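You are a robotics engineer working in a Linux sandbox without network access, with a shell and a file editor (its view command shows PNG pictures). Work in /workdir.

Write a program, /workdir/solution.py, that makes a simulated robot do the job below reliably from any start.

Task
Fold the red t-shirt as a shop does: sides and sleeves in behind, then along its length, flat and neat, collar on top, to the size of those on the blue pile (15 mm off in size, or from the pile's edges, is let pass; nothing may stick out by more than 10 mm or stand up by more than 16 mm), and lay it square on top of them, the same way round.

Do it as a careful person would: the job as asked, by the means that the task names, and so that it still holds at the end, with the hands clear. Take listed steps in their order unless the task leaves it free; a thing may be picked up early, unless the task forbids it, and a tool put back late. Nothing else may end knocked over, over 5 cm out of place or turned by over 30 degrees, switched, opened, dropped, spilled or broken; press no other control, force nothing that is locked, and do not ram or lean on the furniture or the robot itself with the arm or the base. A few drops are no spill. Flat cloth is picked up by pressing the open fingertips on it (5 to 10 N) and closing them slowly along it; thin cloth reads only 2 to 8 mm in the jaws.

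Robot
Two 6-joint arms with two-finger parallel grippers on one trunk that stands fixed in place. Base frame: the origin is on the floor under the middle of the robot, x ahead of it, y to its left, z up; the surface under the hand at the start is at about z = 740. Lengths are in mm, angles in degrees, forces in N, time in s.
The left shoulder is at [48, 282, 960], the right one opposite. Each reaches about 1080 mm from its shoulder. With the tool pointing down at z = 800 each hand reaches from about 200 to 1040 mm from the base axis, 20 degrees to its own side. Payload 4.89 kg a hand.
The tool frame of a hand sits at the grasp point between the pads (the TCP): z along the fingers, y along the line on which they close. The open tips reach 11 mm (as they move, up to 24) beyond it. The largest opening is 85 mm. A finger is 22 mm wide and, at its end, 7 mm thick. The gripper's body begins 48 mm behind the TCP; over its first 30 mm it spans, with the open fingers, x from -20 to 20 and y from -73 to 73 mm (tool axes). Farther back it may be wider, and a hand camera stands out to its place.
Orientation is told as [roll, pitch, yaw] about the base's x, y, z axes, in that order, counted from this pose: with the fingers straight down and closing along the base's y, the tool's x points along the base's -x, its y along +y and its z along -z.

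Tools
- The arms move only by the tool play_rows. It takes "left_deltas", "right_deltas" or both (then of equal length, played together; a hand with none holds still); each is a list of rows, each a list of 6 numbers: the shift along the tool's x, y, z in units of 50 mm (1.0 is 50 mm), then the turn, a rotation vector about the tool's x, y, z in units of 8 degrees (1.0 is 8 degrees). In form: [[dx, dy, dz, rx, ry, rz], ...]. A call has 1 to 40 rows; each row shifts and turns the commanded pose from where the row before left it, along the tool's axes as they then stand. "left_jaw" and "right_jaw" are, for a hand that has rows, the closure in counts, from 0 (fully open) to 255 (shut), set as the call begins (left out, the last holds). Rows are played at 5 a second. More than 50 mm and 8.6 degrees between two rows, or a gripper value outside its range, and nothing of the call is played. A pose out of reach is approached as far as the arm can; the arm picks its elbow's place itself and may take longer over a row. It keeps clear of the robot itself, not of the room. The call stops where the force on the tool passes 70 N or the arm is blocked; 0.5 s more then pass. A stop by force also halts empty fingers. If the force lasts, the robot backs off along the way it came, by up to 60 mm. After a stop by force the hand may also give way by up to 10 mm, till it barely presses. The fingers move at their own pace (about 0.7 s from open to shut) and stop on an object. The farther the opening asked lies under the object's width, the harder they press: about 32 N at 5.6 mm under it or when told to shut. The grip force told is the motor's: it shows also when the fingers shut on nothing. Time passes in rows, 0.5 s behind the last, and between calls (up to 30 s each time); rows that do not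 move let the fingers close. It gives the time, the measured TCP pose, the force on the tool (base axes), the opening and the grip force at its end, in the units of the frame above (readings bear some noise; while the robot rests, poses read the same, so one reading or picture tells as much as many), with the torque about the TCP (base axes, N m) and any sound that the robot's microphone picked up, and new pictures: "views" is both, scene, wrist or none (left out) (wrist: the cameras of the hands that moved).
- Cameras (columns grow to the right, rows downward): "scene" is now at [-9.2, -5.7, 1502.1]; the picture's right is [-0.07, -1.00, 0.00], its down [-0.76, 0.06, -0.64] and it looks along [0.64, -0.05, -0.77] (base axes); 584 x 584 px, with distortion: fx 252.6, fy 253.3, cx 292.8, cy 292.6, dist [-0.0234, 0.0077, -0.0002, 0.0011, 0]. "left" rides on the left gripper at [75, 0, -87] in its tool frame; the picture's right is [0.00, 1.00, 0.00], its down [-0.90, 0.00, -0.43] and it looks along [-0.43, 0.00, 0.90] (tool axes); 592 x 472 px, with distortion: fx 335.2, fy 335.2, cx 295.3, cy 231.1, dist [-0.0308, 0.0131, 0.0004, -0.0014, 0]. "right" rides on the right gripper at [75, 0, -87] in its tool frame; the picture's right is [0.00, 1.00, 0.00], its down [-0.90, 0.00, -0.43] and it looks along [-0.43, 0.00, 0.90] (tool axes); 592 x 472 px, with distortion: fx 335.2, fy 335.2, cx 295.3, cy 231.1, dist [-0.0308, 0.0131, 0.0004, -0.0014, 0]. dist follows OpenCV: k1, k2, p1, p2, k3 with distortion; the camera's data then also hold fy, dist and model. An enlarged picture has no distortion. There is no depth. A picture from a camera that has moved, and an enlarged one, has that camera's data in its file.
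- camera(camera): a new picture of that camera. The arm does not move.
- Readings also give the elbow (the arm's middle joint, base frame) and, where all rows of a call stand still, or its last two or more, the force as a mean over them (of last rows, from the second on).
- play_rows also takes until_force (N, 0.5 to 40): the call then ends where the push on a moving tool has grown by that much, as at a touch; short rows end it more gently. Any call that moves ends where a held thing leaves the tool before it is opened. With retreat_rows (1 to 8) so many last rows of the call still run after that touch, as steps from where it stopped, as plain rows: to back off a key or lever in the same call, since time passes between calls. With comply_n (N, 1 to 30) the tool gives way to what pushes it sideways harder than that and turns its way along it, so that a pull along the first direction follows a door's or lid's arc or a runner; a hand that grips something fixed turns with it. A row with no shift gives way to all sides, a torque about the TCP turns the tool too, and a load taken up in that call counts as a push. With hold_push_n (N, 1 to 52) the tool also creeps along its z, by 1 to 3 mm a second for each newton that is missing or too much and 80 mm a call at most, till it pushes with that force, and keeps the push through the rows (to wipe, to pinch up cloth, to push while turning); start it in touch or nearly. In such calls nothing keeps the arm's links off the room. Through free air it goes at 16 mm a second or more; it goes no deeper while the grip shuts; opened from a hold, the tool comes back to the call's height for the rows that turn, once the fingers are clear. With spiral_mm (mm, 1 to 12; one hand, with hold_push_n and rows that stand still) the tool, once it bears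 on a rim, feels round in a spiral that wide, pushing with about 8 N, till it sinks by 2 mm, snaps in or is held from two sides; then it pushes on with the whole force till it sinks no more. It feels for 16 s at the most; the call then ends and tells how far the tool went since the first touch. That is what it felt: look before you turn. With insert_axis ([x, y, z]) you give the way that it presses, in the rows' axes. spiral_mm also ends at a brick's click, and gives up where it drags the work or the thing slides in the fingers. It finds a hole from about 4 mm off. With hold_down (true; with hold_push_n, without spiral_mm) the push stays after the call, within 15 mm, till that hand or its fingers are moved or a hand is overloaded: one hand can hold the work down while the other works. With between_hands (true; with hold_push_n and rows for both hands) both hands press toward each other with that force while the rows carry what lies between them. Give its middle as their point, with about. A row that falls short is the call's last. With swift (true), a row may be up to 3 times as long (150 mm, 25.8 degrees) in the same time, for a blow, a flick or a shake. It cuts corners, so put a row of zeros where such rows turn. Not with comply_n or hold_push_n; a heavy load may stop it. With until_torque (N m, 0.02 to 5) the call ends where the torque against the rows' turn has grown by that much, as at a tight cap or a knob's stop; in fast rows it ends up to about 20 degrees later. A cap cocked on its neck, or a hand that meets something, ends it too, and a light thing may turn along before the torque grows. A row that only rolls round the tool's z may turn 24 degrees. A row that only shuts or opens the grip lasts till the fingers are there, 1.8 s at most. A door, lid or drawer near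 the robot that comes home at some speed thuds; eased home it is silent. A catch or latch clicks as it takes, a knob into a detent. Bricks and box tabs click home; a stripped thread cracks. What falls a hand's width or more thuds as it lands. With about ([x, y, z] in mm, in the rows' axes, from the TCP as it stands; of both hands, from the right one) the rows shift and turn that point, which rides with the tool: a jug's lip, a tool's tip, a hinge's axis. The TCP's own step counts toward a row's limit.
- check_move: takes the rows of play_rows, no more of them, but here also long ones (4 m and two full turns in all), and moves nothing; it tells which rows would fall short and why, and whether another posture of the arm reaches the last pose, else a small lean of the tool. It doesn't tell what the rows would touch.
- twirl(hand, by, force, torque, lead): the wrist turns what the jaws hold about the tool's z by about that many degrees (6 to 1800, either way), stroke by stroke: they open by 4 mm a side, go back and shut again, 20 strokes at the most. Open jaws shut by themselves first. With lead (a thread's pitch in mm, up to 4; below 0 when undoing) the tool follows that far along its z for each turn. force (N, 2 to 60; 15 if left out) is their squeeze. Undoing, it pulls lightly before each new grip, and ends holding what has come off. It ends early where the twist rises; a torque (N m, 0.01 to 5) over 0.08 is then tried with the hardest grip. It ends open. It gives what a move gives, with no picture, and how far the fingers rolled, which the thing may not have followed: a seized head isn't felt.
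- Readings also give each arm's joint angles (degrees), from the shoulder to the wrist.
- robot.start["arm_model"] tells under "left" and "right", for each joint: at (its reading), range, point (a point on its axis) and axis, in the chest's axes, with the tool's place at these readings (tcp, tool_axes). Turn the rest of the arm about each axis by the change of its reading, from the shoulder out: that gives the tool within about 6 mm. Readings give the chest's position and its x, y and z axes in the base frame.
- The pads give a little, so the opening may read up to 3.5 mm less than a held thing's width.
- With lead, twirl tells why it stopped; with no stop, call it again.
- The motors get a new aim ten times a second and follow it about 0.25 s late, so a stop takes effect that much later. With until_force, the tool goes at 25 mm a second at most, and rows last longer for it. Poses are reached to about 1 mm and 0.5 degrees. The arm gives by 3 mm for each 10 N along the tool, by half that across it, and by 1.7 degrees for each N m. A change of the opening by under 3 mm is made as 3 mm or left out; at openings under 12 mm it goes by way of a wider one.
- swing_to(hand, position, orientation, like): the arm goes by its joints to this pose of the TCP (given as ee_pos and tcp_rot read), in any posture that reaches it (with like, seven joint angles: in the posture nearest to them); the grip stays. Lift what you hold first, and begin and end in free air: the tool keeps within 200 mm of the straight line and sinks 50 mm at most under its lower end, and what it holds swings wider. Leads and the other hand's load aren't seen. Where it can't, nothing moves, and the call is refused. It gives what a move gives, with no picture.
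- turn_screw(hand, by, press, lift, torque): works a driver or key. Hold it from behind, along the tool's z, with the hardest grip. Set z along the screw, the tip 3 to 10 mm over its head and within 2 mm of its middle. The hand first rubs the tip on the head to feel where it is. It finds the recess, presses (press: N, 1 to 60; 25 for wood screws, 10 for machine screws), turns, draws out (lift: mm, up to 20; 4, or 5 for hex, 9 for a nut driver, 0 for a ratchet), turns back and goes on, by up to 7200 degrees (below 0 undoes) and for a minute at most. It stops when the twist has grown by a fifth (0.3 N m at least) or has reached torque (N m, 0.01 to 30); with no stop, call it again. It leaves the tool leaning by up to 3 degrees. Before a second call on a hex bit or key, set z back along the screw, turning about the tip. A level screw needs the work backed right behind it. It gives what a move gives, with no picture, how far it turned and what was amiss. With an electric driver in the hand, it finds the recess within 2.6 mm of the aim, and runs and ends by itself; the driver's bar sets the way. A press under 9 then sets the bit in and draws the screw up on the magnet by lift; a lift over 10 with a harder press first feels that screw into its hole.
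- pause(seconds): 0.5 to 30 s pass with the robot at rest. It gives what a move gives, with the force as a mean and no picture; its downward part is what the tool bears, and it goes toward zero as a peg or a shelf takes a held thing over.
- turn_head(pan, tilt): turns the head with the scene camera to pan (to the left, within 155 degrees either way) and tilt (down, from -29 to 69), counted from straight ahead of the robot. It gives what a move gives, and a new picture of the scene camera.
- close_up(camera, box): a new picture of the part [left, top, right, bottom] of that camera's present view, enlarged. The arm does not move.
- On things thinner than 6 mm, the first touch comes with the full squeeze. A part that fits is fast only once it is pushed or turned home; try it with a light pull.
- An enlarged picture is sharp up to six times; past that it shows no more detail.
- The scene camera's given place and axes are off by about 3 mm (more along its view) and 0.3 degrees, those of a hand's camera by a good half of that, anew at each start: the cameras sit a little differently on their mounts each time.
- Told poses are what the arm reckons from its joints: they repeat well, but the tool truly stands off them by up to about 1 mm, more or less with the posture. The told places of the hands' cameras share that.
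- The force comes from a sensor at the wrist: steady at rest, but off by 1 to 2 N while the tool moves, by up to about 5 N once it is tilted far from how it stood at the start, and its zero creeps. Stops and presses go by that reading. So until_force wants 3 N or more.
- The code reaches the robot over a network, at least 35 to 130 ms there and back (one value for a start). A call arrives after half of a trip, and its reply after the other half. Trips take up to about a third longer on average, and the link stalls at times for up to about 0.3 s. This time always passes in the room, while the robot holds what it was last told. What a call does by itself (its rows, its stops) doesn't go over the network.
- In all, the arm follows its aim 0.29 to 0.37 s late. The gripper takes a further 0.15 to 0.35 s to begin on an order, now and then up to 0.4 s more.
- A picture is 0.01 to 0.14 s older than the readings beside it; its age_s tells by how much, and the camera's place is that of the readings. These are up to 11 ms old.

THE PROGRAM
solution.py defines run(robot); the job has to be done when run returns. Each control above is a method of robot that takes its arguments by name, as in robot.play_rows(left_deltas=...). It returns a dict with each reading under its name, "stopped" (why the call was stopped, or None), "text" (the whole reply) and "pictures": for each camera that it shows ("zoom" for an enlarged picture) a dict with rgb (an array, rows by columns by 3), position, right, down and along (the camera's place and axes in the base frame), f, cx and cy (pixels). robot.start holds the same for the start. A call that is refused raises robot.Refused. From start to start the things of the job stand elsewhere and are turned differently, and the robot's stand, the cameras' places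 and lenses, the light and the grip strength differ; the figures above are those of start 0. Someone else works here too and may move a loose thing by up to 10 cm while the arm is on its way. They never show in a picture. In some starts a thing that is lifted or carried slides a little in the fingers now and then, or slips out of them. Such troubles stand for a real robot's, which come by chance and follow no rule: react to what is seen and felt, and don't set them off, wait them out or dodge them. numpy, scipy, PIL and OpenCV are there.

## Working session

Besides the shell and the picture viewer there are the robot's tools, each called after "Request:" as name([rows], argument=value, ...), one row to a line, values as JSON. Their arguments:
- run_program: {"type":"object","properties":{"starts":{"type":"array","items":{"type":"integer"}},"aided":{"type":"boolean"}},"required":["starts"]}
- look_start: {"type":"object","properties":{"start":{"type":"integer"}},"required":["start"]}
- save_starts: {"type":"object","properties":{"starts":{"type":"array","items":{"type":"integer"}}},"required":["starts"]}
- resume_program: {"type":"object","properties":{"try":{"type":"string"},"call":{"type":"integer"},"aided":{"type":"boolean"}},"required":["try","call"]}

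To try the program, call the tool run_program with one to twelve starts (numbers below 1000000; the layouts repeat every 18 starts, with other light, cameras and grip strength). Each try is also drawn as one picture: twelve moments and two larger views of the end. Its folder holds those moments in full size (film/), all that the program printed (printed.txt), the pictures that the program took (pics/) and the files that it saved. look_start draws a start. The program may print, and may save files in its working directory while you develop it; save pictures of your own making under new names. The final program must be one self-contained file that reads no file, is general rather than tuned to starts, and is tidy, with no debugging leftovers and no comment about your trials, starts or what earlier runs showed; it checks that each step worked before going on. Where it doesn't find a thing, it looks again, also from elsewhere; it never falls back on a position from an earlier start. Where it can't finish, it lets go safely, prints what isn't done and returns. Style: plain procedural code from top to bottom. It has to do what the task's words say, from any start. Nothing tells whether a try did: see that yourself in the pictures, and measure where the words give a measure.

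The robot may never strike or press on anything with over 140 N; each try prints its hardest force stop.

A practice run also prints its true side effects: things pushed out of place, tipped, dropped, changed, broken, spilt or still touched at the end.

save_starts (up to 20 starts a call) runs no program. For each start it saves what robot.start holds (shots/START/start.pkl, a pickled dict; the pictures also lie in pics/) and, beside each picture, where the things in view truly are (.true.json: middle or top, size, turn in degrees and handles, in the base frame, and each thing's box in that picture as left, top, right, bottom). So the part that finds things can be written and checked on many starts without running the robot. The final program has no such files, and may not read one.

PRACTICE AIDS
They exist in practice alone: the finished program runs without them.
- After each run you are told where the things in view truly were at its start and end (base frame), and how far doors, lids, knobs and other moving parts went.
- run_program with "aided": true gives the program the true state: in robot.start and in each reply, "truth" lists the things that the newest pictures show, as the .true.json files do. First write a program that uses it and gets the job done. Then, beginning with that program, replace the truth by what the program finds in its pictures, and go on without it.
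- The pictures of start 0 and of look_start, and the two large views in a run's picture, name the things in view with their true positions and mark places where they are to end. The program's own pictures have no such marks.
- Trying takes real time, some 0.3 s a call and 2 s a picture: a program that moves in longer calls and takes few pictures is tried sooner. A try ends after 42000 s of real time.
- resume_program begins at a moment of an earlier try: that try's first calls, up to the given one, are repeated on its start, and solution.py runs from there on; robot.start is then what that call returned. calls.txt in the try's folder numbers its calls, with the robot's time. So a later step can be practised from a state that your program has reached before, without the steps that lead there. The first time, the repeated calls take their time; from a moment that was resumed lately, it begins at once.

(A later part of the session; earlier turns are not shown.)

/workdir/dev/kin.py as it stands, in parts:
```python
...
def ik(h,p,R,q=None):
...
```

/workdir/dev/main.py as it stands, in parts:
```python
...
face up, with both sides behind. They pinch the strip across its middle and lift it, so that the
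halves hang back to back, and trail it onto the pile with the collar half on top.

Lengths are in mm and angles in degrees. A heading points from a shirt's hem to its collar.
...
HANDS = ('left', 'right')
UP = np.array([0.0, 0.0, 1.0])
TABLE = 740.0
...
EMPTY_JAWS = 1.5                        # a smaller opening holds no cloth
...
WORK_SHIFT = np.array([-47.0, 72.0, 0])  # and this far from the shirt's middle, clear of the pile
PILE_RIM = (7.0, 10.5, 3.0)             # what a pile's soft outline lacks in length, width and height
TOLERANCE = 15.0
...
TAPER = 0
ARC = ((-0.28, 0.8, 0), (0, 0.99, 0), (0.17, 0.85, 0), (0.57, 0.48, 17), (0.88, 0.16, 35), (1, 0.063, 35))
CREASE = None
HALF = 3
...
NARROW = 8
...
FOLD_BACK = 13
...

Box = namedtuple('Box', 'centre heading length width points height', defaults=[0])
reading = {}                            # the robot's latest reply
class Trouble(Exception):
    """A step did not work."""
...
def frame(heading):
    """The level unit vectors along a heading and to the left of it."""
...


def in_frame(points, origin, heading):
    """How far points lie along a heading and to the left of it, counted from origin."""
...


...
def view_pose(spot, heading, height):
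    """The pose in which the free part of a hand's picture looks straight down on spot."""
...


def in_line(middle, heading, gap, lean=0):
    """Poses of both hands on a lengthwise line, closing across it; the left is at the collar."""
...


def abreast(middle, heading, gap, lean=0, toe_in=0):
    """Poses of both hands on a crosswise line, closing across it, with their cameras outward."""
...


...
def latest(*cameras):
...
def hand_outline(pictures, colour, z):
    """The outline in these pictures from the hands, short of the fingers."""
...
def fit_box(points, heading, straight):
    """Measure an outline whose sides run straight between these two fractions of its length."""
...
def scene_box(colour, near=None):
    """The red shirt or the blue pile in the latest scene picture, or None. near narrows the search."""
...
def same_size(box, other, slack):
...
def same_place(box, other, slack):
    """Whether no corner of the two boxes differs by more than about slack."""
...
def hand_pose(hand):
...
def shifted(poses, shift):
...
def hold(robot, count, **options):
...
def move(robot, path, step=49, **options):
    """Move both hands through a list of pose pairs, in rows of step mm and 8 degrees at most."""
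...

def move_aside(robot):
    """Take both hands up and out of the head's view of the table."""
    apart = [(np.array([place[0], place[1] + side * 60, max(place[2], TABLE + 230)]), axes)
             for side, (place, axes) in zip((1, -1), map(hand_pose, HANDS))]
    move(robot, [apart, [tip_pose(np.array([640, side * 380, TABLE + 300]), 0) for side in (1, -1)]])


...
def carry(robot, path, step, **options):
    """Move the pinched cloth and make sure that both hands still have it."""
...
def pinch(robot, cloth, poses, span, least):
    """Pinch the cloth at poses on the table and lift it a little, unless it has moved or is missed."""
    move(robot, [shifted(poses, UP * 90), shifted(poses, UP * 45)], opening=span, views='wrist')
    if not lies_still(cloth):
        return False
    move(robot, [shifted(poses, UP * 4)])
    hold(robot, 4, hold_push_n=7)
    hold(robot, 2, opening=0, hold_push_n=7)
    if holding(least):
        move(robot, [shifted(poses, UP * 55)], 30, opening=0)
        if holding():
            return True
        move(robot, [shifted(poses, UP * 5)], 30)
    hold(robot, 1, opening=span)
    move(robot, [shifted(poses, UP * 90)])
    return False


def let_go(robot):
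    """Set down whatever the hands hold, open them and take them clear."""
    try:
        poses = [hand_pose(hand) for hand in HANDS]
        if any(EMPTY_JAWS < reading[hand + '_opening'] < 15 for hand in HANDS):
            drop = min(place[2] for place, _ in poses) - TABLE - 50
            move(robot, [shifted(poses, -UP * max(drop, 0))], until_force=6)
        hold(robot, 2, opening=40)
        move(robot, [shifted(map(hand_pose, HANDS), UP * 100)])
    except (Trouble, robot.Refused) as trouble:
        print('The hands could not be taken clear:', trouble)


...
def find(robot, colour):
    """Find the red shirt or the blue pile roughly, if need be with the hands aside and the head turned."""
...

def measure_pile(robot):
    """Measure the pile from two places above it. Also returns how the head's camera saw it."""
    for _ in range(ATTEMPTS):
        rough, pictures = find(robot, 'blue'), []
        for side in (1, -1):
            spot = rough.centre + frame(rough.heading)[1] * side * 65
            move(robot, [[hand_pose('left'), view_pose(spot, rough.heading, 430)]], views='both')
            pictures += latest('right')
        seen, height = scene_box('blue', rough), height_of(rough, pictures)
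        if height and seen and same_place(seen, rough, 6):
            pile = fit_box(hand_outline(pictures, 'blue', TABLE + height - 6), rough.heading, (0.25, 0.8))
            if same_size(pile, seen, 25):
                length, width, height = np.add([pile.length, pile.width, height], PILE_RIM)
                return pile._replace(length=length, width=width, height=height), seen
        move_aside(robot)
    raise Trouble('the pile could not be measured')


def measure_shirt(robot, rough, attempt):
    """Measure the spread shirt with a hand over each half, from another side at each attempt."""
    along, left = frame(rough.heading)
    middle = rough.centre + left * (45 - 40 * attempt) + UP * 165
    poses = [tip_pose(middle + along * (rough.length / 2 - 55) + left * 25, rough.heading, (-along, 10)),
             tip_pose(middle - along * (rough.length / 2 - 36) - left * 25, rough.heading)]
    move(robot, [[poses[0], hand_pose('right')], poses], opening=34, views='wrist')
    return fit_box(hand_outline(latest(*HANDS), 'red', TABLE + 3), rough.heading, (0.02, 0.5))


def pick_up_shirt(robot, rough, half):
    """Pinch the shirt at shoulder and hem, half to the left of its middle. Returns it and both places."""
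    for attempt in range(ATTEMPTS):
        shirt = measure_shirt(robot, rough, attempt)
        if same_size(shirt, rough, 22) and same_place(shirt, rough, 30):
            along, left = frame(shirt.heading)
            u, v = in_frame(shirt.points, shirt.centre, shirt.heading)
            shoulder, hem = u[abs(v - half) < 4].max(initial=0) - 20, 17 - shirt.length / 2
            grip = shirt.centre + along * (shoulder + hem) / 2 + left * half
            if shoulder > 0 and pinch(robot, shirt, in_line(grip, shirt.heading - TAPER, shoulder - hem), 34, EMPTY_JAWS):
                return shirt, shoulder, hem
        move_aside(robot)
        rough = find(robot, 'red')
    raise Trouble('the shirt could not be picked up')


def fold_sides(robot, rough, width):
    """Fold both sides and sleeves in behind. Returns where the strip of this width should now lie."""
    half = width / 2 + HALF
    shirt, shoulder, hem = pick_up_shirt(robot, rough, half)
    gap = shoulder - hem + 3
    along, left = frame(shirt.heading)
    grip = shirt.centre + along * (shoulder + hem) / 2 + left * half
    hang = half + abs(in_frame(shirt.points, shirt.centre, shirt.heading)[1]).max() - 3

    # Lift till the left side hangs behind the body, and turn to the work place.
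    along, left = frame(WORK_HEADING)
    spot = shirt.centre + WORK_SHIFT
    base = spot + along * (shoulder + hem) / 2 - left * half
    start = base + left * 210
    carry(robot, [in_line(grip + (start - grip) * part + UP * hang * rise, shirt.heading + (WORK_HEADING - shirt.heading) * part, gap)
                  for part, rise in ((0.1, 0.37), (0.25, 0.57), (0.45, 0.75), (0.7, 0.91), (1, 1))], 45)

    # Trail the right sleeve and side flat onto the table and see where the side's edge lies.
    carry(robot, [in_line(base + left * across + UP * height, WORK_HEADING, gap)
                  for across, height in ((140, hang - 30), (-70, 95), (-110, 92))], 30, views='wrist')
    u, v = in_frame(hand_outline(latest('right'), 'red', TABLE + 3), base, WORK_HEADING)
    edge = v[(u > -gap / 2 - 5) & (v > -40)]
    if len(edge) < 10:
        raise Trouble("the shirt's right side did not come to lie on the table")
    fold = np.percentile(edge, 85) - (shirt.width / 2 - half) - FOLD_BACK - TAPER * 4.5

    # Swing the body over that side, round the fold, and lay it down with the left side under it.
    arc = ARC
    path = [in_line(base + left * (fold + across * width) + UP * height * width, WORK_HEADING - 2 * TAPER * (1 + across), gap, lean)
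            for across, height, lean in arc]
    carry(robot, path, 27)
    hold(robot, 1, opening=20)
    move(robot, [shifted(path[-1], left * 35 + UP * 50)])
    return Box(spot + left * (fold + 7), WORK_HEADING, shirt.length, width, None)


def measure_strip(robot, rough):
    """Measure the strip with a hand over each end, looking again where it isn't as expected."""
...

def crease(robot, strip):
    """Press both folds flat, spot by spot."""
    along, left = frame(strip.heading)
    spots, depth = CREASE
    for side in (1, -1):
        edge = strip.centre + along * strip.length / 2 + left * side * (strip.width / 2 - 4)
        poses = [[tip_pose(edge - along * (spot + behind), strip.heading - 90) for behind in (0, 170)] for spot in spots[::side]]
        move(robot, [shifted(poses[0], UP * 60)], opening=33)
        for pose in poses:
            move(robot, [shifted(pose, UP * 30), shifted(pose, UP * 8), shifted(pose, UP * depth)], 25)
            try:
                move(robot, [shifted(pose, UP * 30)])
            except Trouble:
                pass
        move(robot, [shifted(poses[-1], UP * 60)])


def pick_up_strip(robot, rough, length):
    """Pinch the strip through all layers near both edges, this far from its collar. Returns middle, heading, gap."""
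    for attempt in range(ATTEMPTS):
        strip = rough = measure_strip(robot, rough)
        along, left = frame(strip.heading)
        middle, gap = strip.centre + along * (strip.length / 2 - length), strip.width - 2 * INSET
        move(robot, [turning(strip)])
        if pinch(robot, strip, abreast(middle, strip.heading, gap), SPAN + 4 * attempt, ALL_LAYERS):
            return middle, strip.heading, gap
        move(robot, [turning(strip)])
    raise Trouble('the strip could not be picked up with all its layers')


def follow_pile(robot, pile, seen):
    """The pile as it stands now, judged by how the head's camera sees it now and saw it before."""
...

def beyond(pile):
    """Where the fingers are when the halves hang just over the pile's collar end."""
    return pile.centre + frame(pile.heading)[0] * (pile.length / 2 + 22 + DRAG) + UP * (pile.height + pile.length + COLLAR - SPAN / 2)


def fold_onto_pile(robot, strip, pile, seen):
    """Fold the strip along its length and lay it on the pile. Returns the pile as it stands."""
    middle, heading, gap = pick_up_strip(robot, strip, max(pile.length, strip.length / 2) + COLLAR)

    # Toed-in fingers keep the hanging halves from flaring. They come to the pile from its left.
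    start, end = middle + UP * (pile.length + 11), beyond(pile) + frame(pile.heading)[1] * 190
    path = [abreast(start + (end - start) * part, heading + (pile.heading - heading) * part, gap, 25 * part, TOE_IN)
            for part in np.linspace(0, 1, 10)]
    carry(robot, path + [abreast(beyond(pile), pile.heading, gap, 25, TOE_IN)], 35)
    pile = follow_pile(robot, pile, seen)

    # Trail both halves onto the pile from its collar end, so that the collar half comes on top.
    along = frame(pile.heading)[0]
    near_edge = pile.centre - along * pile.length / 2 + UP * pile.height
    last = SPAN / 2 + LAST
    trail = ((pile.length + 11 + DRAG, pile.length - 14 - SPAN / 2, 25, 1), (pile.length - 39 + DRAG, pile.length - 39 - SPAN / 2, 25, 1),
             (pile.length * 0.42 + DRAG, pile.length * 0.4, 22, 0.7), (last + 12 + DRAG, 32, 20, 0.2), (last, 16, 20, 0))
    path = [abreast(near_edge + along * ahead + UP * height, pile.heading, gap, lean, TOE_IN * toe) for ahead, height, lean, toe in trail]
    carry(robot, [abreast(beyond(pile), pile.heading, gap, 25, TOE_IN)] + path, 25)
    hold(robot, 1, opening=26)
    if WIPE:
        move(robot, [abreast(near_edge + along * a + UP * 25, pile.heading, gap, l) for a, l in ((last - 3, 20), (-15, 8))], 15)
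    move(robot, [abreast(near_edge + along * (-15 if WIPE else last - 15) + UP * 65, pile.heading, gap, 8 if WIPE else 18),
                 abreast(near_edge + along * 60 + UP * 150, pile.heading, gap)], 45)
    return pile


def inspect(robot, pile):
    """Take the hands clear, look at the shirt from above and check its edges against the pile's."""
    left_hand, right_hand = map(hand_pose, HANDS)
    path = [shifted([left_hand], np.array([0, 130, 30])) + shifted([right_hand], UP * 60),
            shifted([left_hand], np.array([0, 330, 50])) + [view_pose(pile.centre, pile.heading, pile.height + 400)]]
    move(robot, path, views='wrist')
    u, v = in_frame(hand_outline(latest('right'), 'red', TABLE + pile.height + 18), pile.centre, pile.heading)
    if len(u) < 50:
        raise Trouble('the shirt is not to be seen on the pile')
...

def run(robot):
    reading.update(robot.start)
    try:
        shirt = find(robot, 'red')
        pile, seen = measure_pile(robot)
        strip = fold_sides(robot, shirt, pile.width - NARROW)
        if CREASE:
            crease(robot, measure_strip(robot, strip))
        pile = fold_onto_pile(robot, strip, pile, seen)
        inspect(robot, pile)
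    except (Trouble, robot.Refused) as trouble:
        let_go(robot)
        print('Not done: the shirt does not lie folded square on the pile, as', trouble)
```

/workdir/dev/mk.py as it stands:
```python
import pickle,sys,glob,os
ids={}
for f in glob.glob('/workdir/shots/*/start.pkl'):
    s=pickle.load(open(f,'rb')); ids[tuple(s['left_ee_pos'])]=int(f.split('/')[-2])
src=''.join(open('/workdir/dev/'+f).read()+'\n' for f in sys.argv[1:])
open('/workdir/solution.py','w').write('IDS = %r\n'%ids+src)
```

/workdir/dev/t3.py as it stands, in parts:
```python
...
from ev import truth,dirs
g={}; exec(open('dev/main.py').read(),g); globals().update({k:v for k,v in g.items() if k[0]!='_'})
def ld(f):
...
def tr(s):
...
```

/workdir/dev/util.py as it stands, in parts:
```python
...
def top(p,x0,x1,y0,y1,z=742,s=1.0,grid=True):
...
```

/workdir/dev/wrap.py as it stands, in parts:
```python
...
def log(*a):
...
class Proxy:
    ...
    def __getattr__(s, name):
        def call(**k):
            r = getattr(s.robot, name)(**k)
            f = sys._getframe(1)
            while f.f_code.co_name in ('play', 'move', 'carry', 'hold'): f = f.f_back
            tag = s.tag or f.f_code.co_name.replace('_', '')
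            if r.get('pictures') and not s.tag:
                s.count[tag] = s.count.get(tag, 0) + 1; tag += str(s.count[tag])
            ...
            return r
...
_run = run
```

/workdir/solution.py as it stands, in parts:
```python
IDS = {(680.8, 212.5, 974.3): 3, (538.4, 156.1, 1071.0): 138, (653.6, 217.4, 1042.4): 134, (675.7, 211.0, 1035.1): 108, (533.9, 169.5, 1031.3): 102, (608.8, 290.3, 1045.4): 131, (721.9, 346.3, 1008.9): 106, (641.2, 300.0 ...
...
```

```bash
cd /workdir; cp dev/main.py dev/main_011.py; python3 - <<'E'
s=open('dev/main.py').read()
def rep(a,b,n=1):
    global s
    assert s.count(a)==n,(a,s.count(a)); s=s.replace(a,b)
def between(a,b,new):
    global s
    i=s.index(a); j=s.index(b,i); s=s[:i]+new+s[j:]
rep('''halves hang back to back, and trail it onto the pile with the collar half on top.
''','''halves hang back to back, trail it onto the pile with the collar half on top, and pat it flat.
''')
between('PILE_RIM =','Box = named','''PILE_RIM = (7.0, 10.5, 5.0)             # what a pile's soft outline lacks in length, width and height
SHIRT_SPAN, STRIP_SPAN = 34.0, 58.0     # how much cloth a pinch gathers from the shirt and the strip
INSET = 32.0                            # the strip is pinched this far inside its edges
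TOE_IN = 20.0                           # fingers leaning together keep the hanging strip from flaring
SPREAD = 8.0                            # the strip widens by this much when it is folded
ROLL = 9.0                              # the last fold takes up this much of the collar half
TOLERANCE = 15.0
ATTEMPTS = 3

''')
between('def move_aside','def move_aside','''def lift(robot, poses, step=49, **options):
    """Raise both hands to poses, going on where cloth that falls from the fingers stops them."""
    try:
        move(robot, [poses], step, **options)
    except Trouble:
        move(robot, [poses], step, **options)


''')
rep('''        move(robot, [shifted(poses, UP * 55)], 30, opening=0)
''','''        lift(robot, shifted(poses, UP * 55), 30, opening=0)
''')
rep('''    hold(robot, 1, opening=span)
    move(robot, [shifted(poses, UP * 90)])
''','''    hold(robot, 2, opening=span, hold_push_n=7)                 # spreads the cloth out again
    lift(robot, shifted(poses, UP * 90))
''')
rep('''        move(robot, [shifted(map(hand_pose, HANDS), UP * 100)])
''','''        lift(robot, shifted(map(hand_pose, HANDS), UP * 100))
''')
between('def measure_pile','def measure_shirt','''def survey(robot, box):
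    """Take two pictures with the right hand high over a box. Returns them and the height of its top."""
    pictures = []
    for side in (1, -1):
        spot = box.centre + frame(box.heading)[1] * side * 65
        move(robot, [[hand_pose('left'), view_pose(spot, box.heading, 430)]], views='both')
        pictures += latest('right')
    return pictures, height_of(box, pictures)


def measure_pile(robot):
    """Measure the pile from above. Also returns how the head's camera saw it."""
    for _ in range(ATTEMPTS):
        rough = find(robot, 'blue')
        pictures, height = survey(robot, rough)
        seen = scene_box('blue', rough)
        if height and seen and same_place(seen, rough, 6):
            pile = fit_box(hand_outline(pictures, 'blue', TABLE + height - 4), rough.heading, (0.25, 0.8))
            if same_size(pile, seen, 25):
                length, width, height = np.add([pile.length, pile.width, height], PILE_RIM)
                return pile._replace(length=length, width=width, height=height), seen
        move_aside(robot)
    raise Trouble('the pile could not be measured')


''')
rep('rough.heading)]\n    move(robot, [[poses[0], hand_pose(\'right\')], poses], opening=34,','rough.heading)]\n    move(robot, [[poses[0], hand_pose(\'right\')], poses], opening=SHIRT_SPAN,')
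rep('in_line(grip, shirt.heading - TAPER, shoulder - hem), 34, EMPTY_JAWS)','in_line(grip, shirt.heading, shoulder - hem), SHIRT_SPAN, EMPTY_JAWS)')
rep('half = width / 2 + HALF','half = width / 2 + 5')
rep(' - FOLD_BACK - TAPER * 4.5',' - 13')
rep('    arc = ARC\n','    arc = ((-0.28, 0.8, 0), (0, 0.92, 0), (0.175, 0.785, 0), (0.58, 0.436, 17), (0.872, 0.145, 35), (1, 0.064, 35))\n')
rep('WORK_HEADING - 2 * TAPER * (1 + across), gap','WORK_HEADING, gap')
between('def crease','def pick_up_strip','')
rep('SPAN + 4 * attempt, ALL','STRIP_SPAN + 4 * attempt, ALL')
between('def beyond','def run(','''def beyond(pile):
    """Where the fingers are when the halves hang just over the pile's collar end."""
    height = pile.height + pile.length + ROLL - STRIP_SPAN / 2
    return pile.centre + frame(pile.heading)[0] * (pile.length / 2 + 22) + UP * height


def fold_onto_pile(robot, strip, pile, seen):
    """Fold the strip along its length and lay it on the pile. Returns the pile as it stands."""
    middle, heading, gap = pick_up_strip(robot, strip, max(pile.length, strip.length / 2) + ROLL)

    # Lift till the halves hang back to back, and bring them to the pile from its left.
    start, end = middle + UP * (pile.length + 11), beyond(pile) + frame(pile.heading)[1] * 190
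    path = [abreast(start + (end - start) * part, heading + (pile.heading - heading) * part, gap, 25 * part, TOE_IN)
            for part in np.linspace(0, 1, 10)]
    carry(robot, path + [abreast(beyond(pile), pile.heading, gap, 25, TOE_IN)], 35)
    pile = follow_pile(robot, pile, seen)

    # Trail both halves onto the pile from its collar end, so that the collar half comes on top.
    along, length, loop = frame(pile.heading)[0], pile.length, STRIP_SPAN / 2
    near_edge = pile.centre - along * length / 2 + UP * pile.height
    trail = ((length + 11, length - 14 - loop, 25, 1), (length - 39, length - 39 - loop, 25, 1),
             (length * 0.42, length * 0.4, 19, 0.7), (loop + 9, 32, 15, 0.2), (loop - 3, 16, 14, 0))
    path = [abreast(near_edge + along * ahead + UP * height, pile.heading, gap, lean, TOE_IN * toe)
            for ahead, height, lean, toe in trail]
    carry(robot, [abreast(beyond(pile), pile.heading, gap, 25, TOE_IN)] + path, 25)

    # Open, and stroke the loop that was in the fingers down toward the near edge.
    hold(robot, 1, opening=26)
    move(robot, [abreast(near_edge + along * ahead + UP * 25, pile.heading, gap, lean)
                 for ahead, lean in ((loop - 6, 14), (-15, 5))], 15)
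    lift(robot, abreast(near_edge - along * 15 + UP * 70, pile.heading, gap, 3))
    return pile


def pat_flat(robot, pile):
    """Pat the shirt down where its layers are thickest: over the sleeves and along both edges."""
    along = frame(pile.heading)[0]
    for ahead, apart in ((-0.18, 0.78), (0.08, 0.78), (0.18, 0.33)):
        spot = pile.centre + along * ahead * pile.length + UP * pile.height
        poses = abreast(spot, pile.heading, apart * pile.width, toe_in=3)
        move(robot, [shifted(poses, UP * 65), shifted(poses, UP * 11)], opening=50)
        hold(robot, 3, hold_push_n=12)
        lift(robot, shifted(poses, UP * 65))


def inspect(robot, pile):
    """Take the hands clear, look at the shirt from above and check it against the pile."""
    left_hand, right_hand = abreast(pile.centre + UP * (pile.height + 170), pile.heading, 250)
    move(robot, [[left_hand, right_hand], shifted([left_hand], np.array([0, 270, 60])) + shifted([right_hand], UP * 60)])
    pictures, height = survey(robot, pile)
    points = hand_outline(pictures, 'red', TABLE + (height or pile.height + 15) - 1)
    u, v = in_frame(points, pile.centre, pile.heading)
    if len(u) < 50:
        raise Trouble('the shirt is not to be seen on the pile')
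    over = np.array([u.max(), -u.min(), v.max(), -v.min()]) - np.repeat([pile.length, pile.width], 2) / 2
    size = f'{np.ptp(u):.0f} x {np.ptp(v):.0f} mm on a pile of {pile.length:.0f} x {pile.width:.0f} mm'
    if max(abs(over).max(), abs(over[:2].sum()), abs(over[2:].sum())) > TOLERANCE:
        raise Trouble(f'the shirt lies {size}, with an edge {abs(over).max():.0f} mm off')
    print(f'Done: the shirt lies folded, {size}, its edges within {abs(over).max():.0f} mm.')


''')
rep('''pile.width - NARROW)
        if CREASE:
            crease(robot, measure_strip(robot, strip))
        pile = fold_onto_pile(robot, strip, pile, seen)
''','''pile.width - SPREAD)
        pile = fold_onto_pile(robot, strip, pile, seen)
        pat_flat(robot, pile)
''')
open('dev/main.py','w').write(s)
E
sed -i "s/('play', 'move', 'carry', 'hold')/('play', 'move', 'carry', 'hold', 'lift')/" dev/wrap.py
cat > dev/v13.py <<'E'
# toe, forced rejection (1 = strip, 2 = shirt), height error
VAR = {100: (20,0,0), 101: (24,0,0), 102: (20,1,0), 103: (24,0,0), 104: (20,0,-5), 105: (24,0,0), 106: (20,1,0), 107: (24,0,0),
       108: (20,0,5), 109: (20,2,0), 112: (20,0,0), 117: (24,0,0)}
_height_of = height_of
def height_of(box, pictures):
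    z = _height_of(box, pictures); log('HEIGHT', z); return z if not FAKE else 36
_holding = holding
def holding(least=EMPTY_JAWS):
    global REJECT
    if sys._getframe(1).f_code.co_name == 'pinch' and REJECT == (1 if least > 2 else 2): REJECT = 0; return False
    return _holding(least)
def run(robot):
    global TOE_IN, REJECT, PILE_RIM, FAKE
    FAKE = type(robot).__name__ == 'Fake'
    sid = IDS[tuple(robot.start['left_ee_pos'])]
    TOE_IN, REJECT, dz = VAR.get(sid, VAR[100]); PILE_RIM = (7, 10.5, 5 + dz)
    log('variant', sid, str(VAR.get(sid)).replace(' ', ''))
    _run(Proxy(robot))
E
python3 dev/mk.py main.py wrap.py v13.py; python3 dev/fake.py $(seq 100 117) 2>&1 | cut -c1-250
```

```text
Not done: the shirt does not lie folded square on the pile, as the shirt lies 211 x 197 mm on a pile of 199 x 179 mm, with an edge 9 mm off
100 calls 42 time 64 []
Not done: the shirt does not lie folded square on the pile, as the shirt lies 211 x 197 mm on a pile of 199 x 179 mm, with an edge 9 mm off
101 calls 42 time 64 []
Not done: the shirt does not lie folded square on the pile, as the sides did not fold in to the width of the pile
102 calls 29 time 45 []
Not done: the shirt does not lie folded square on the pile, as the shirt lies 211 x 197 mm on a pile of 199 x 179 mm, with an edge 9 mm off
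103 calls 42 time 64 []
Not done: the shirt does not lie folded square on the pile, as the shirt lies 212 x 197 mm on a pile of 198 x 179 mm, with an edge 9 mm off
104 calls 42 time 64 []
Not done: the shirt does not lie folded square on the pile, as the shirt lies 210 x 197 mm on a pile of 198 x 179 mm, with an edge 9 mm off
105 calls 42 time 66 []
Not done: the shirt does not lie folded square on the pile, as the sides did not fold in to the width of the pile
106 calls 29 time 45 []
Not done: the shirt does not lie folded square on the pile, as the shirt lies 210 x 197 mm on a pile of 199 x 179 mm, with an edge 9 mm off
107 calls 42 time 64 ['call 23 err 100 clr 33 box/box']
Not done: the shirt does not lie folded square on the pile, as the shirt lies 210 x 197 mm on a pile of 199 x 179 mm, with an edge 9 mm off
108 calls 42 time 64 []
Not done: the shirt does not lie folded square on the pile, as no spread red shirt is to be seen
109 calls 21 time 22 []
Not done: the shirt does not lie folded square on the pile, as the shirt lies 210 x 197 mm on a pile of 198 x 179 mm, with an edge 9 mm off
110 calls 42 time 64 []
Not done: the shirt does not lie folded square on the pile, as the shirt lies 212 x 197 mm on a pile of 198 x 179 mm, with an edge 9 mm off
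111 calls 42 time 64 []
Not done: the shirt does not lie folded square on the pile, as the shirt lies 210 x 197 mm on a pile of 198 x 179 mm, with an edge 9 mm off
112 calls 42 time 64 []
Not done: the shirt does not lie folded square on the pile, as the shirt lies 211 x 197 mm on a pile of 199 x 179 mm, with an edge 9 mm off
113 calls 42 time 64 []
Not done: the shirt does not lie folded square on the pile, as the shirt lies 210 x 197 mm on a pile of 198 x 179 mm, with an edge 9 mm off
114 calls 42 time 64 []
Not done: the shirt does not lie folded square on the pile, as the shirt lies 211 x 197 mm on a pile of 199 x 179 mm, with an edge 9 mm off
115 calls 42 time 64 []
Not done: the shirt does not lie folded square on the pile, as the shirt lies 212 x 197 mm on a pile of 198 x 179 mm, with an edge 9 mm off
116 calls 42 time 64 []
Not done: the shirt does not lie folded square on the pile, as the shirt lies 212 x 197 mm on a pile of 198 x 179 mm, with an edge 9 mm off
117 calls 42 time 66 []
```

```bash
cd /workdir; cat > dev/t22.py <<'E'
from t3 import *
import kin
for s in range(18):
  C,P,psi=tr(s); pile=Box(P,psi,199,180,None,41); out=[]
  for toe in (20,24):
    mid=C+WORK_SHIFT-frame(65)[0]*10; st,en=mid+UP*210,beyond(pile)+frame(psi)[1]*190
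    path=[abreast(mid,65,108)]+[abreast(st+(en-st)*p,65+(psi-65)*p,108,25*p,toe) for p in np.linspace(0,1,10)]+[abreast(en+(beyond(pile)-en)*p,psi,108,25,toe) for p in np.linspace(0,1,6)]
    q={h:None for h in HANDS}; Q={h:[] for h in HANDS}; e=[]
    for k,pp in enumerate(path):
        for h,(p,R) in zip(HANDS,pp):
            q[h],er=kin.ik(h,p,R,q[h]); Q[h].append(q[h])
            if er>1: e.append((h[0],k,round(er)))
    out.append('elb min L%.0f R%.0f w1 %.0f..%.0f w2 %.0f..%.0f w3 %.0f..%.0f %s'%(np.min(Q['left'],0)[2],np.min(Q['right'],0)[2],*[f(np.vstack([Q['left'],Q['right']])[:,j]) for j in (3,4,5) for f in (np.min,np.max)],e))
  print(s,C[:2],P[:2],psi,' | '.join(out))
E
python3 dev/t22.py
```

```text
0 [607.5 -65. ] [ 504. -330.] -2.0 elb min L67 R69 w1 86..154 w2 59..92 w3 -139..4 [] | elb min L70 R66 w1 82..157 w2 55..92 w3 -141..4 []
1 [707.5  35. ] [ 599. -222.] 6.0 elb min L74 R21 w1 66..155 w2 62..90 w3 -135..-9 [] | elb min L77 R11 w1 58..158 w2 57..90 w3 -137..-9 []
2 [707.5 -15. ] [ 588. -289.] 2.0 elb min L63 R35 w1 71..152 w2 61..90 w3 -138..-4 [] | elb min L66 R29 w1 66..155 w2 56..90 w3 -140..-4 []
3 [607.5 -65. ] [ 497. -349.] 4.0 elb min L67 R69 w1 86..157 w2 58..92 w3 -139..4 [] | elb min L70 R66 w1 82..161 w2 54..92 w3 -141..4 []
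4 [657.5  35. ] [ 536. -236.] 1.0 elb min L80 R42 w1 76..156 w2 62..90 w3 -133..-7 [] | elb min L82 R38 w1 72..158 w2 58..90 w3 -135..-7 []
5 [657.5 -15. ] [ 531. -291.] 0.0 elb min L71 R51 w1 79..155 w2 60..90 w3 -137..-3 [] | elb min L74 R47 w1 75..157 w2 56..90 w3 -139..-3 []
6 [657.5 -65. ] [ 554. -337.] 4.0 elb min L61 R57 w1 81..154 w2 59..91 w3 -140..2 [] | elb min L64 R54 w1 76..158 w2 55..91 w3 -142..2 []
7 [707.5  35. ] [ 605. -235.] 5.0 elb min L71 R21 w1 66..154 w2 62..90 w3 -135..-9 [] | elb min L73 R11 w1 58..157 w2 57..90 w3 -137..-9 []
8 [707.5 -15. ] [ 599. -283.] 4.0 elb min L63 R35 w1 71..153 w2 60..90 w3 -138..-4 [] | elb min L66 R29 w1 66..156 w2 56..90 w3 -140..-4 []
9 [607.5 -65. ] [ 498. -340.] -8.0 elb min L63 R69 w1 86..155 w2 60..92 w3 -139..4 [] | elb min L65 R66 w1 82..156 w2 56..92 w3 -141..4 []
10 [657.5 -65. ] [ 547. -323.] 2.0 elb min L64 R57 w1 81..154 w2 59..91 w3 -140..2 [] | elb min L67 R54 w1 76..157 w2 55..91 w3 -142..2 []
11 [657.5  85. ] [ 550. -176.] 7.0 elb min L89 R30 w1 72..158 w2 63..89 w3 -130..-13 [] | elb min L91 R25 w1 67..161 w2 58..89 w3 -132..-13 []
12 [607.5 -65. ] [ 508. -332.] 2.0 elb min L68 R69 w1 86..156 w2 59..92 w3 -139..4 [] | elb min L71 R66 w1 82..159 w2 55..92 w3 -141..4 []
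13 [607.5 -15. ] [ 498. -295.] 6.0 elb min L78 R63 w1 85..159 w2 59..91 w3 -135..-1 [] | elb min L81 R60 w1 80..163 w2 55..90 w3 -137..-1 []
14 [657.5  35. ] [ 546. -233.] 1.0 elb min L79 R42 w1 76..155 w2 62..90 w3 -133..-7 [] | elb min L81 R38 w1 72..158 w2 58..90 w3 -135..-7 []
15 [607.5 -15. ] [ 495. -287.] -10.0 elb min L73 R63 w1 85..158 w2 63..90 w3 -135..-1 [] | elb min L75 R60 w1 80..160 w2 58..90 w3 -137..-1 []
16 [607.5 -15. ] [ 500. -292.] -3.0 elb min L74 R63 w1 85..155 w2 61..90 w3 -135..-1 [] | elb min L77 R60 w1 80..157 w2 56..90 w3 -137..-1 []
17 [707.5  35. ] [ 613. -231.] 4.0 elb min L70 R21 w1 66..153 w2 62..90 w3 -135..-9 [] | elb min L72 R11 w1 58..155 w2 58..90 w3 -137..-9 []
```

```bash
cd /workdir; sed -i 's/for part in np.linspace(0, 1, 10)\]/for part in np.linspace(0.1, 1, 9)]/' dev/main.py; sed -i 's/np.linspace(0,1,10)/np.linspace(0.1,1,9)/' dev/t22.py; python3 dev/t22.py | sed -n '2p;12p;18p'; python3 dev/mk.py main.py wrap.py v13.py; python3 dev/fake.py 107 101 117 2>&1 | grep calls
```

```text
1 [707.5  35. ] [ 599. -222.] 6.0 elb min L74 R36 w1 77..155 w2 62..90 w3 -131..-9 [] | elb min L77 R32 w1 72..158 w2 57..90 w3 -133..-9 []
11 [657.5  85. ] [ 550. -176.] 7.0 elb min L89 R43 w1 82..158 w2 63..89 w3 -127..-13 [] | elb min L91 R40 w1 78..161 w2 58..89 w3 -129..-13 []
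17 [707.5  35. ] [ 613. -231.] 4.0 elb min L70 R36 w1 77..153 w2 62..90 w3 -131..-9 [] | elb min L72 R32 w1 72..155 w2 58..90 w3 -133..-9 []
107 calls 42 time 64 []
101 calls 42 time 64 []
117 calls 42 time 65 []
```

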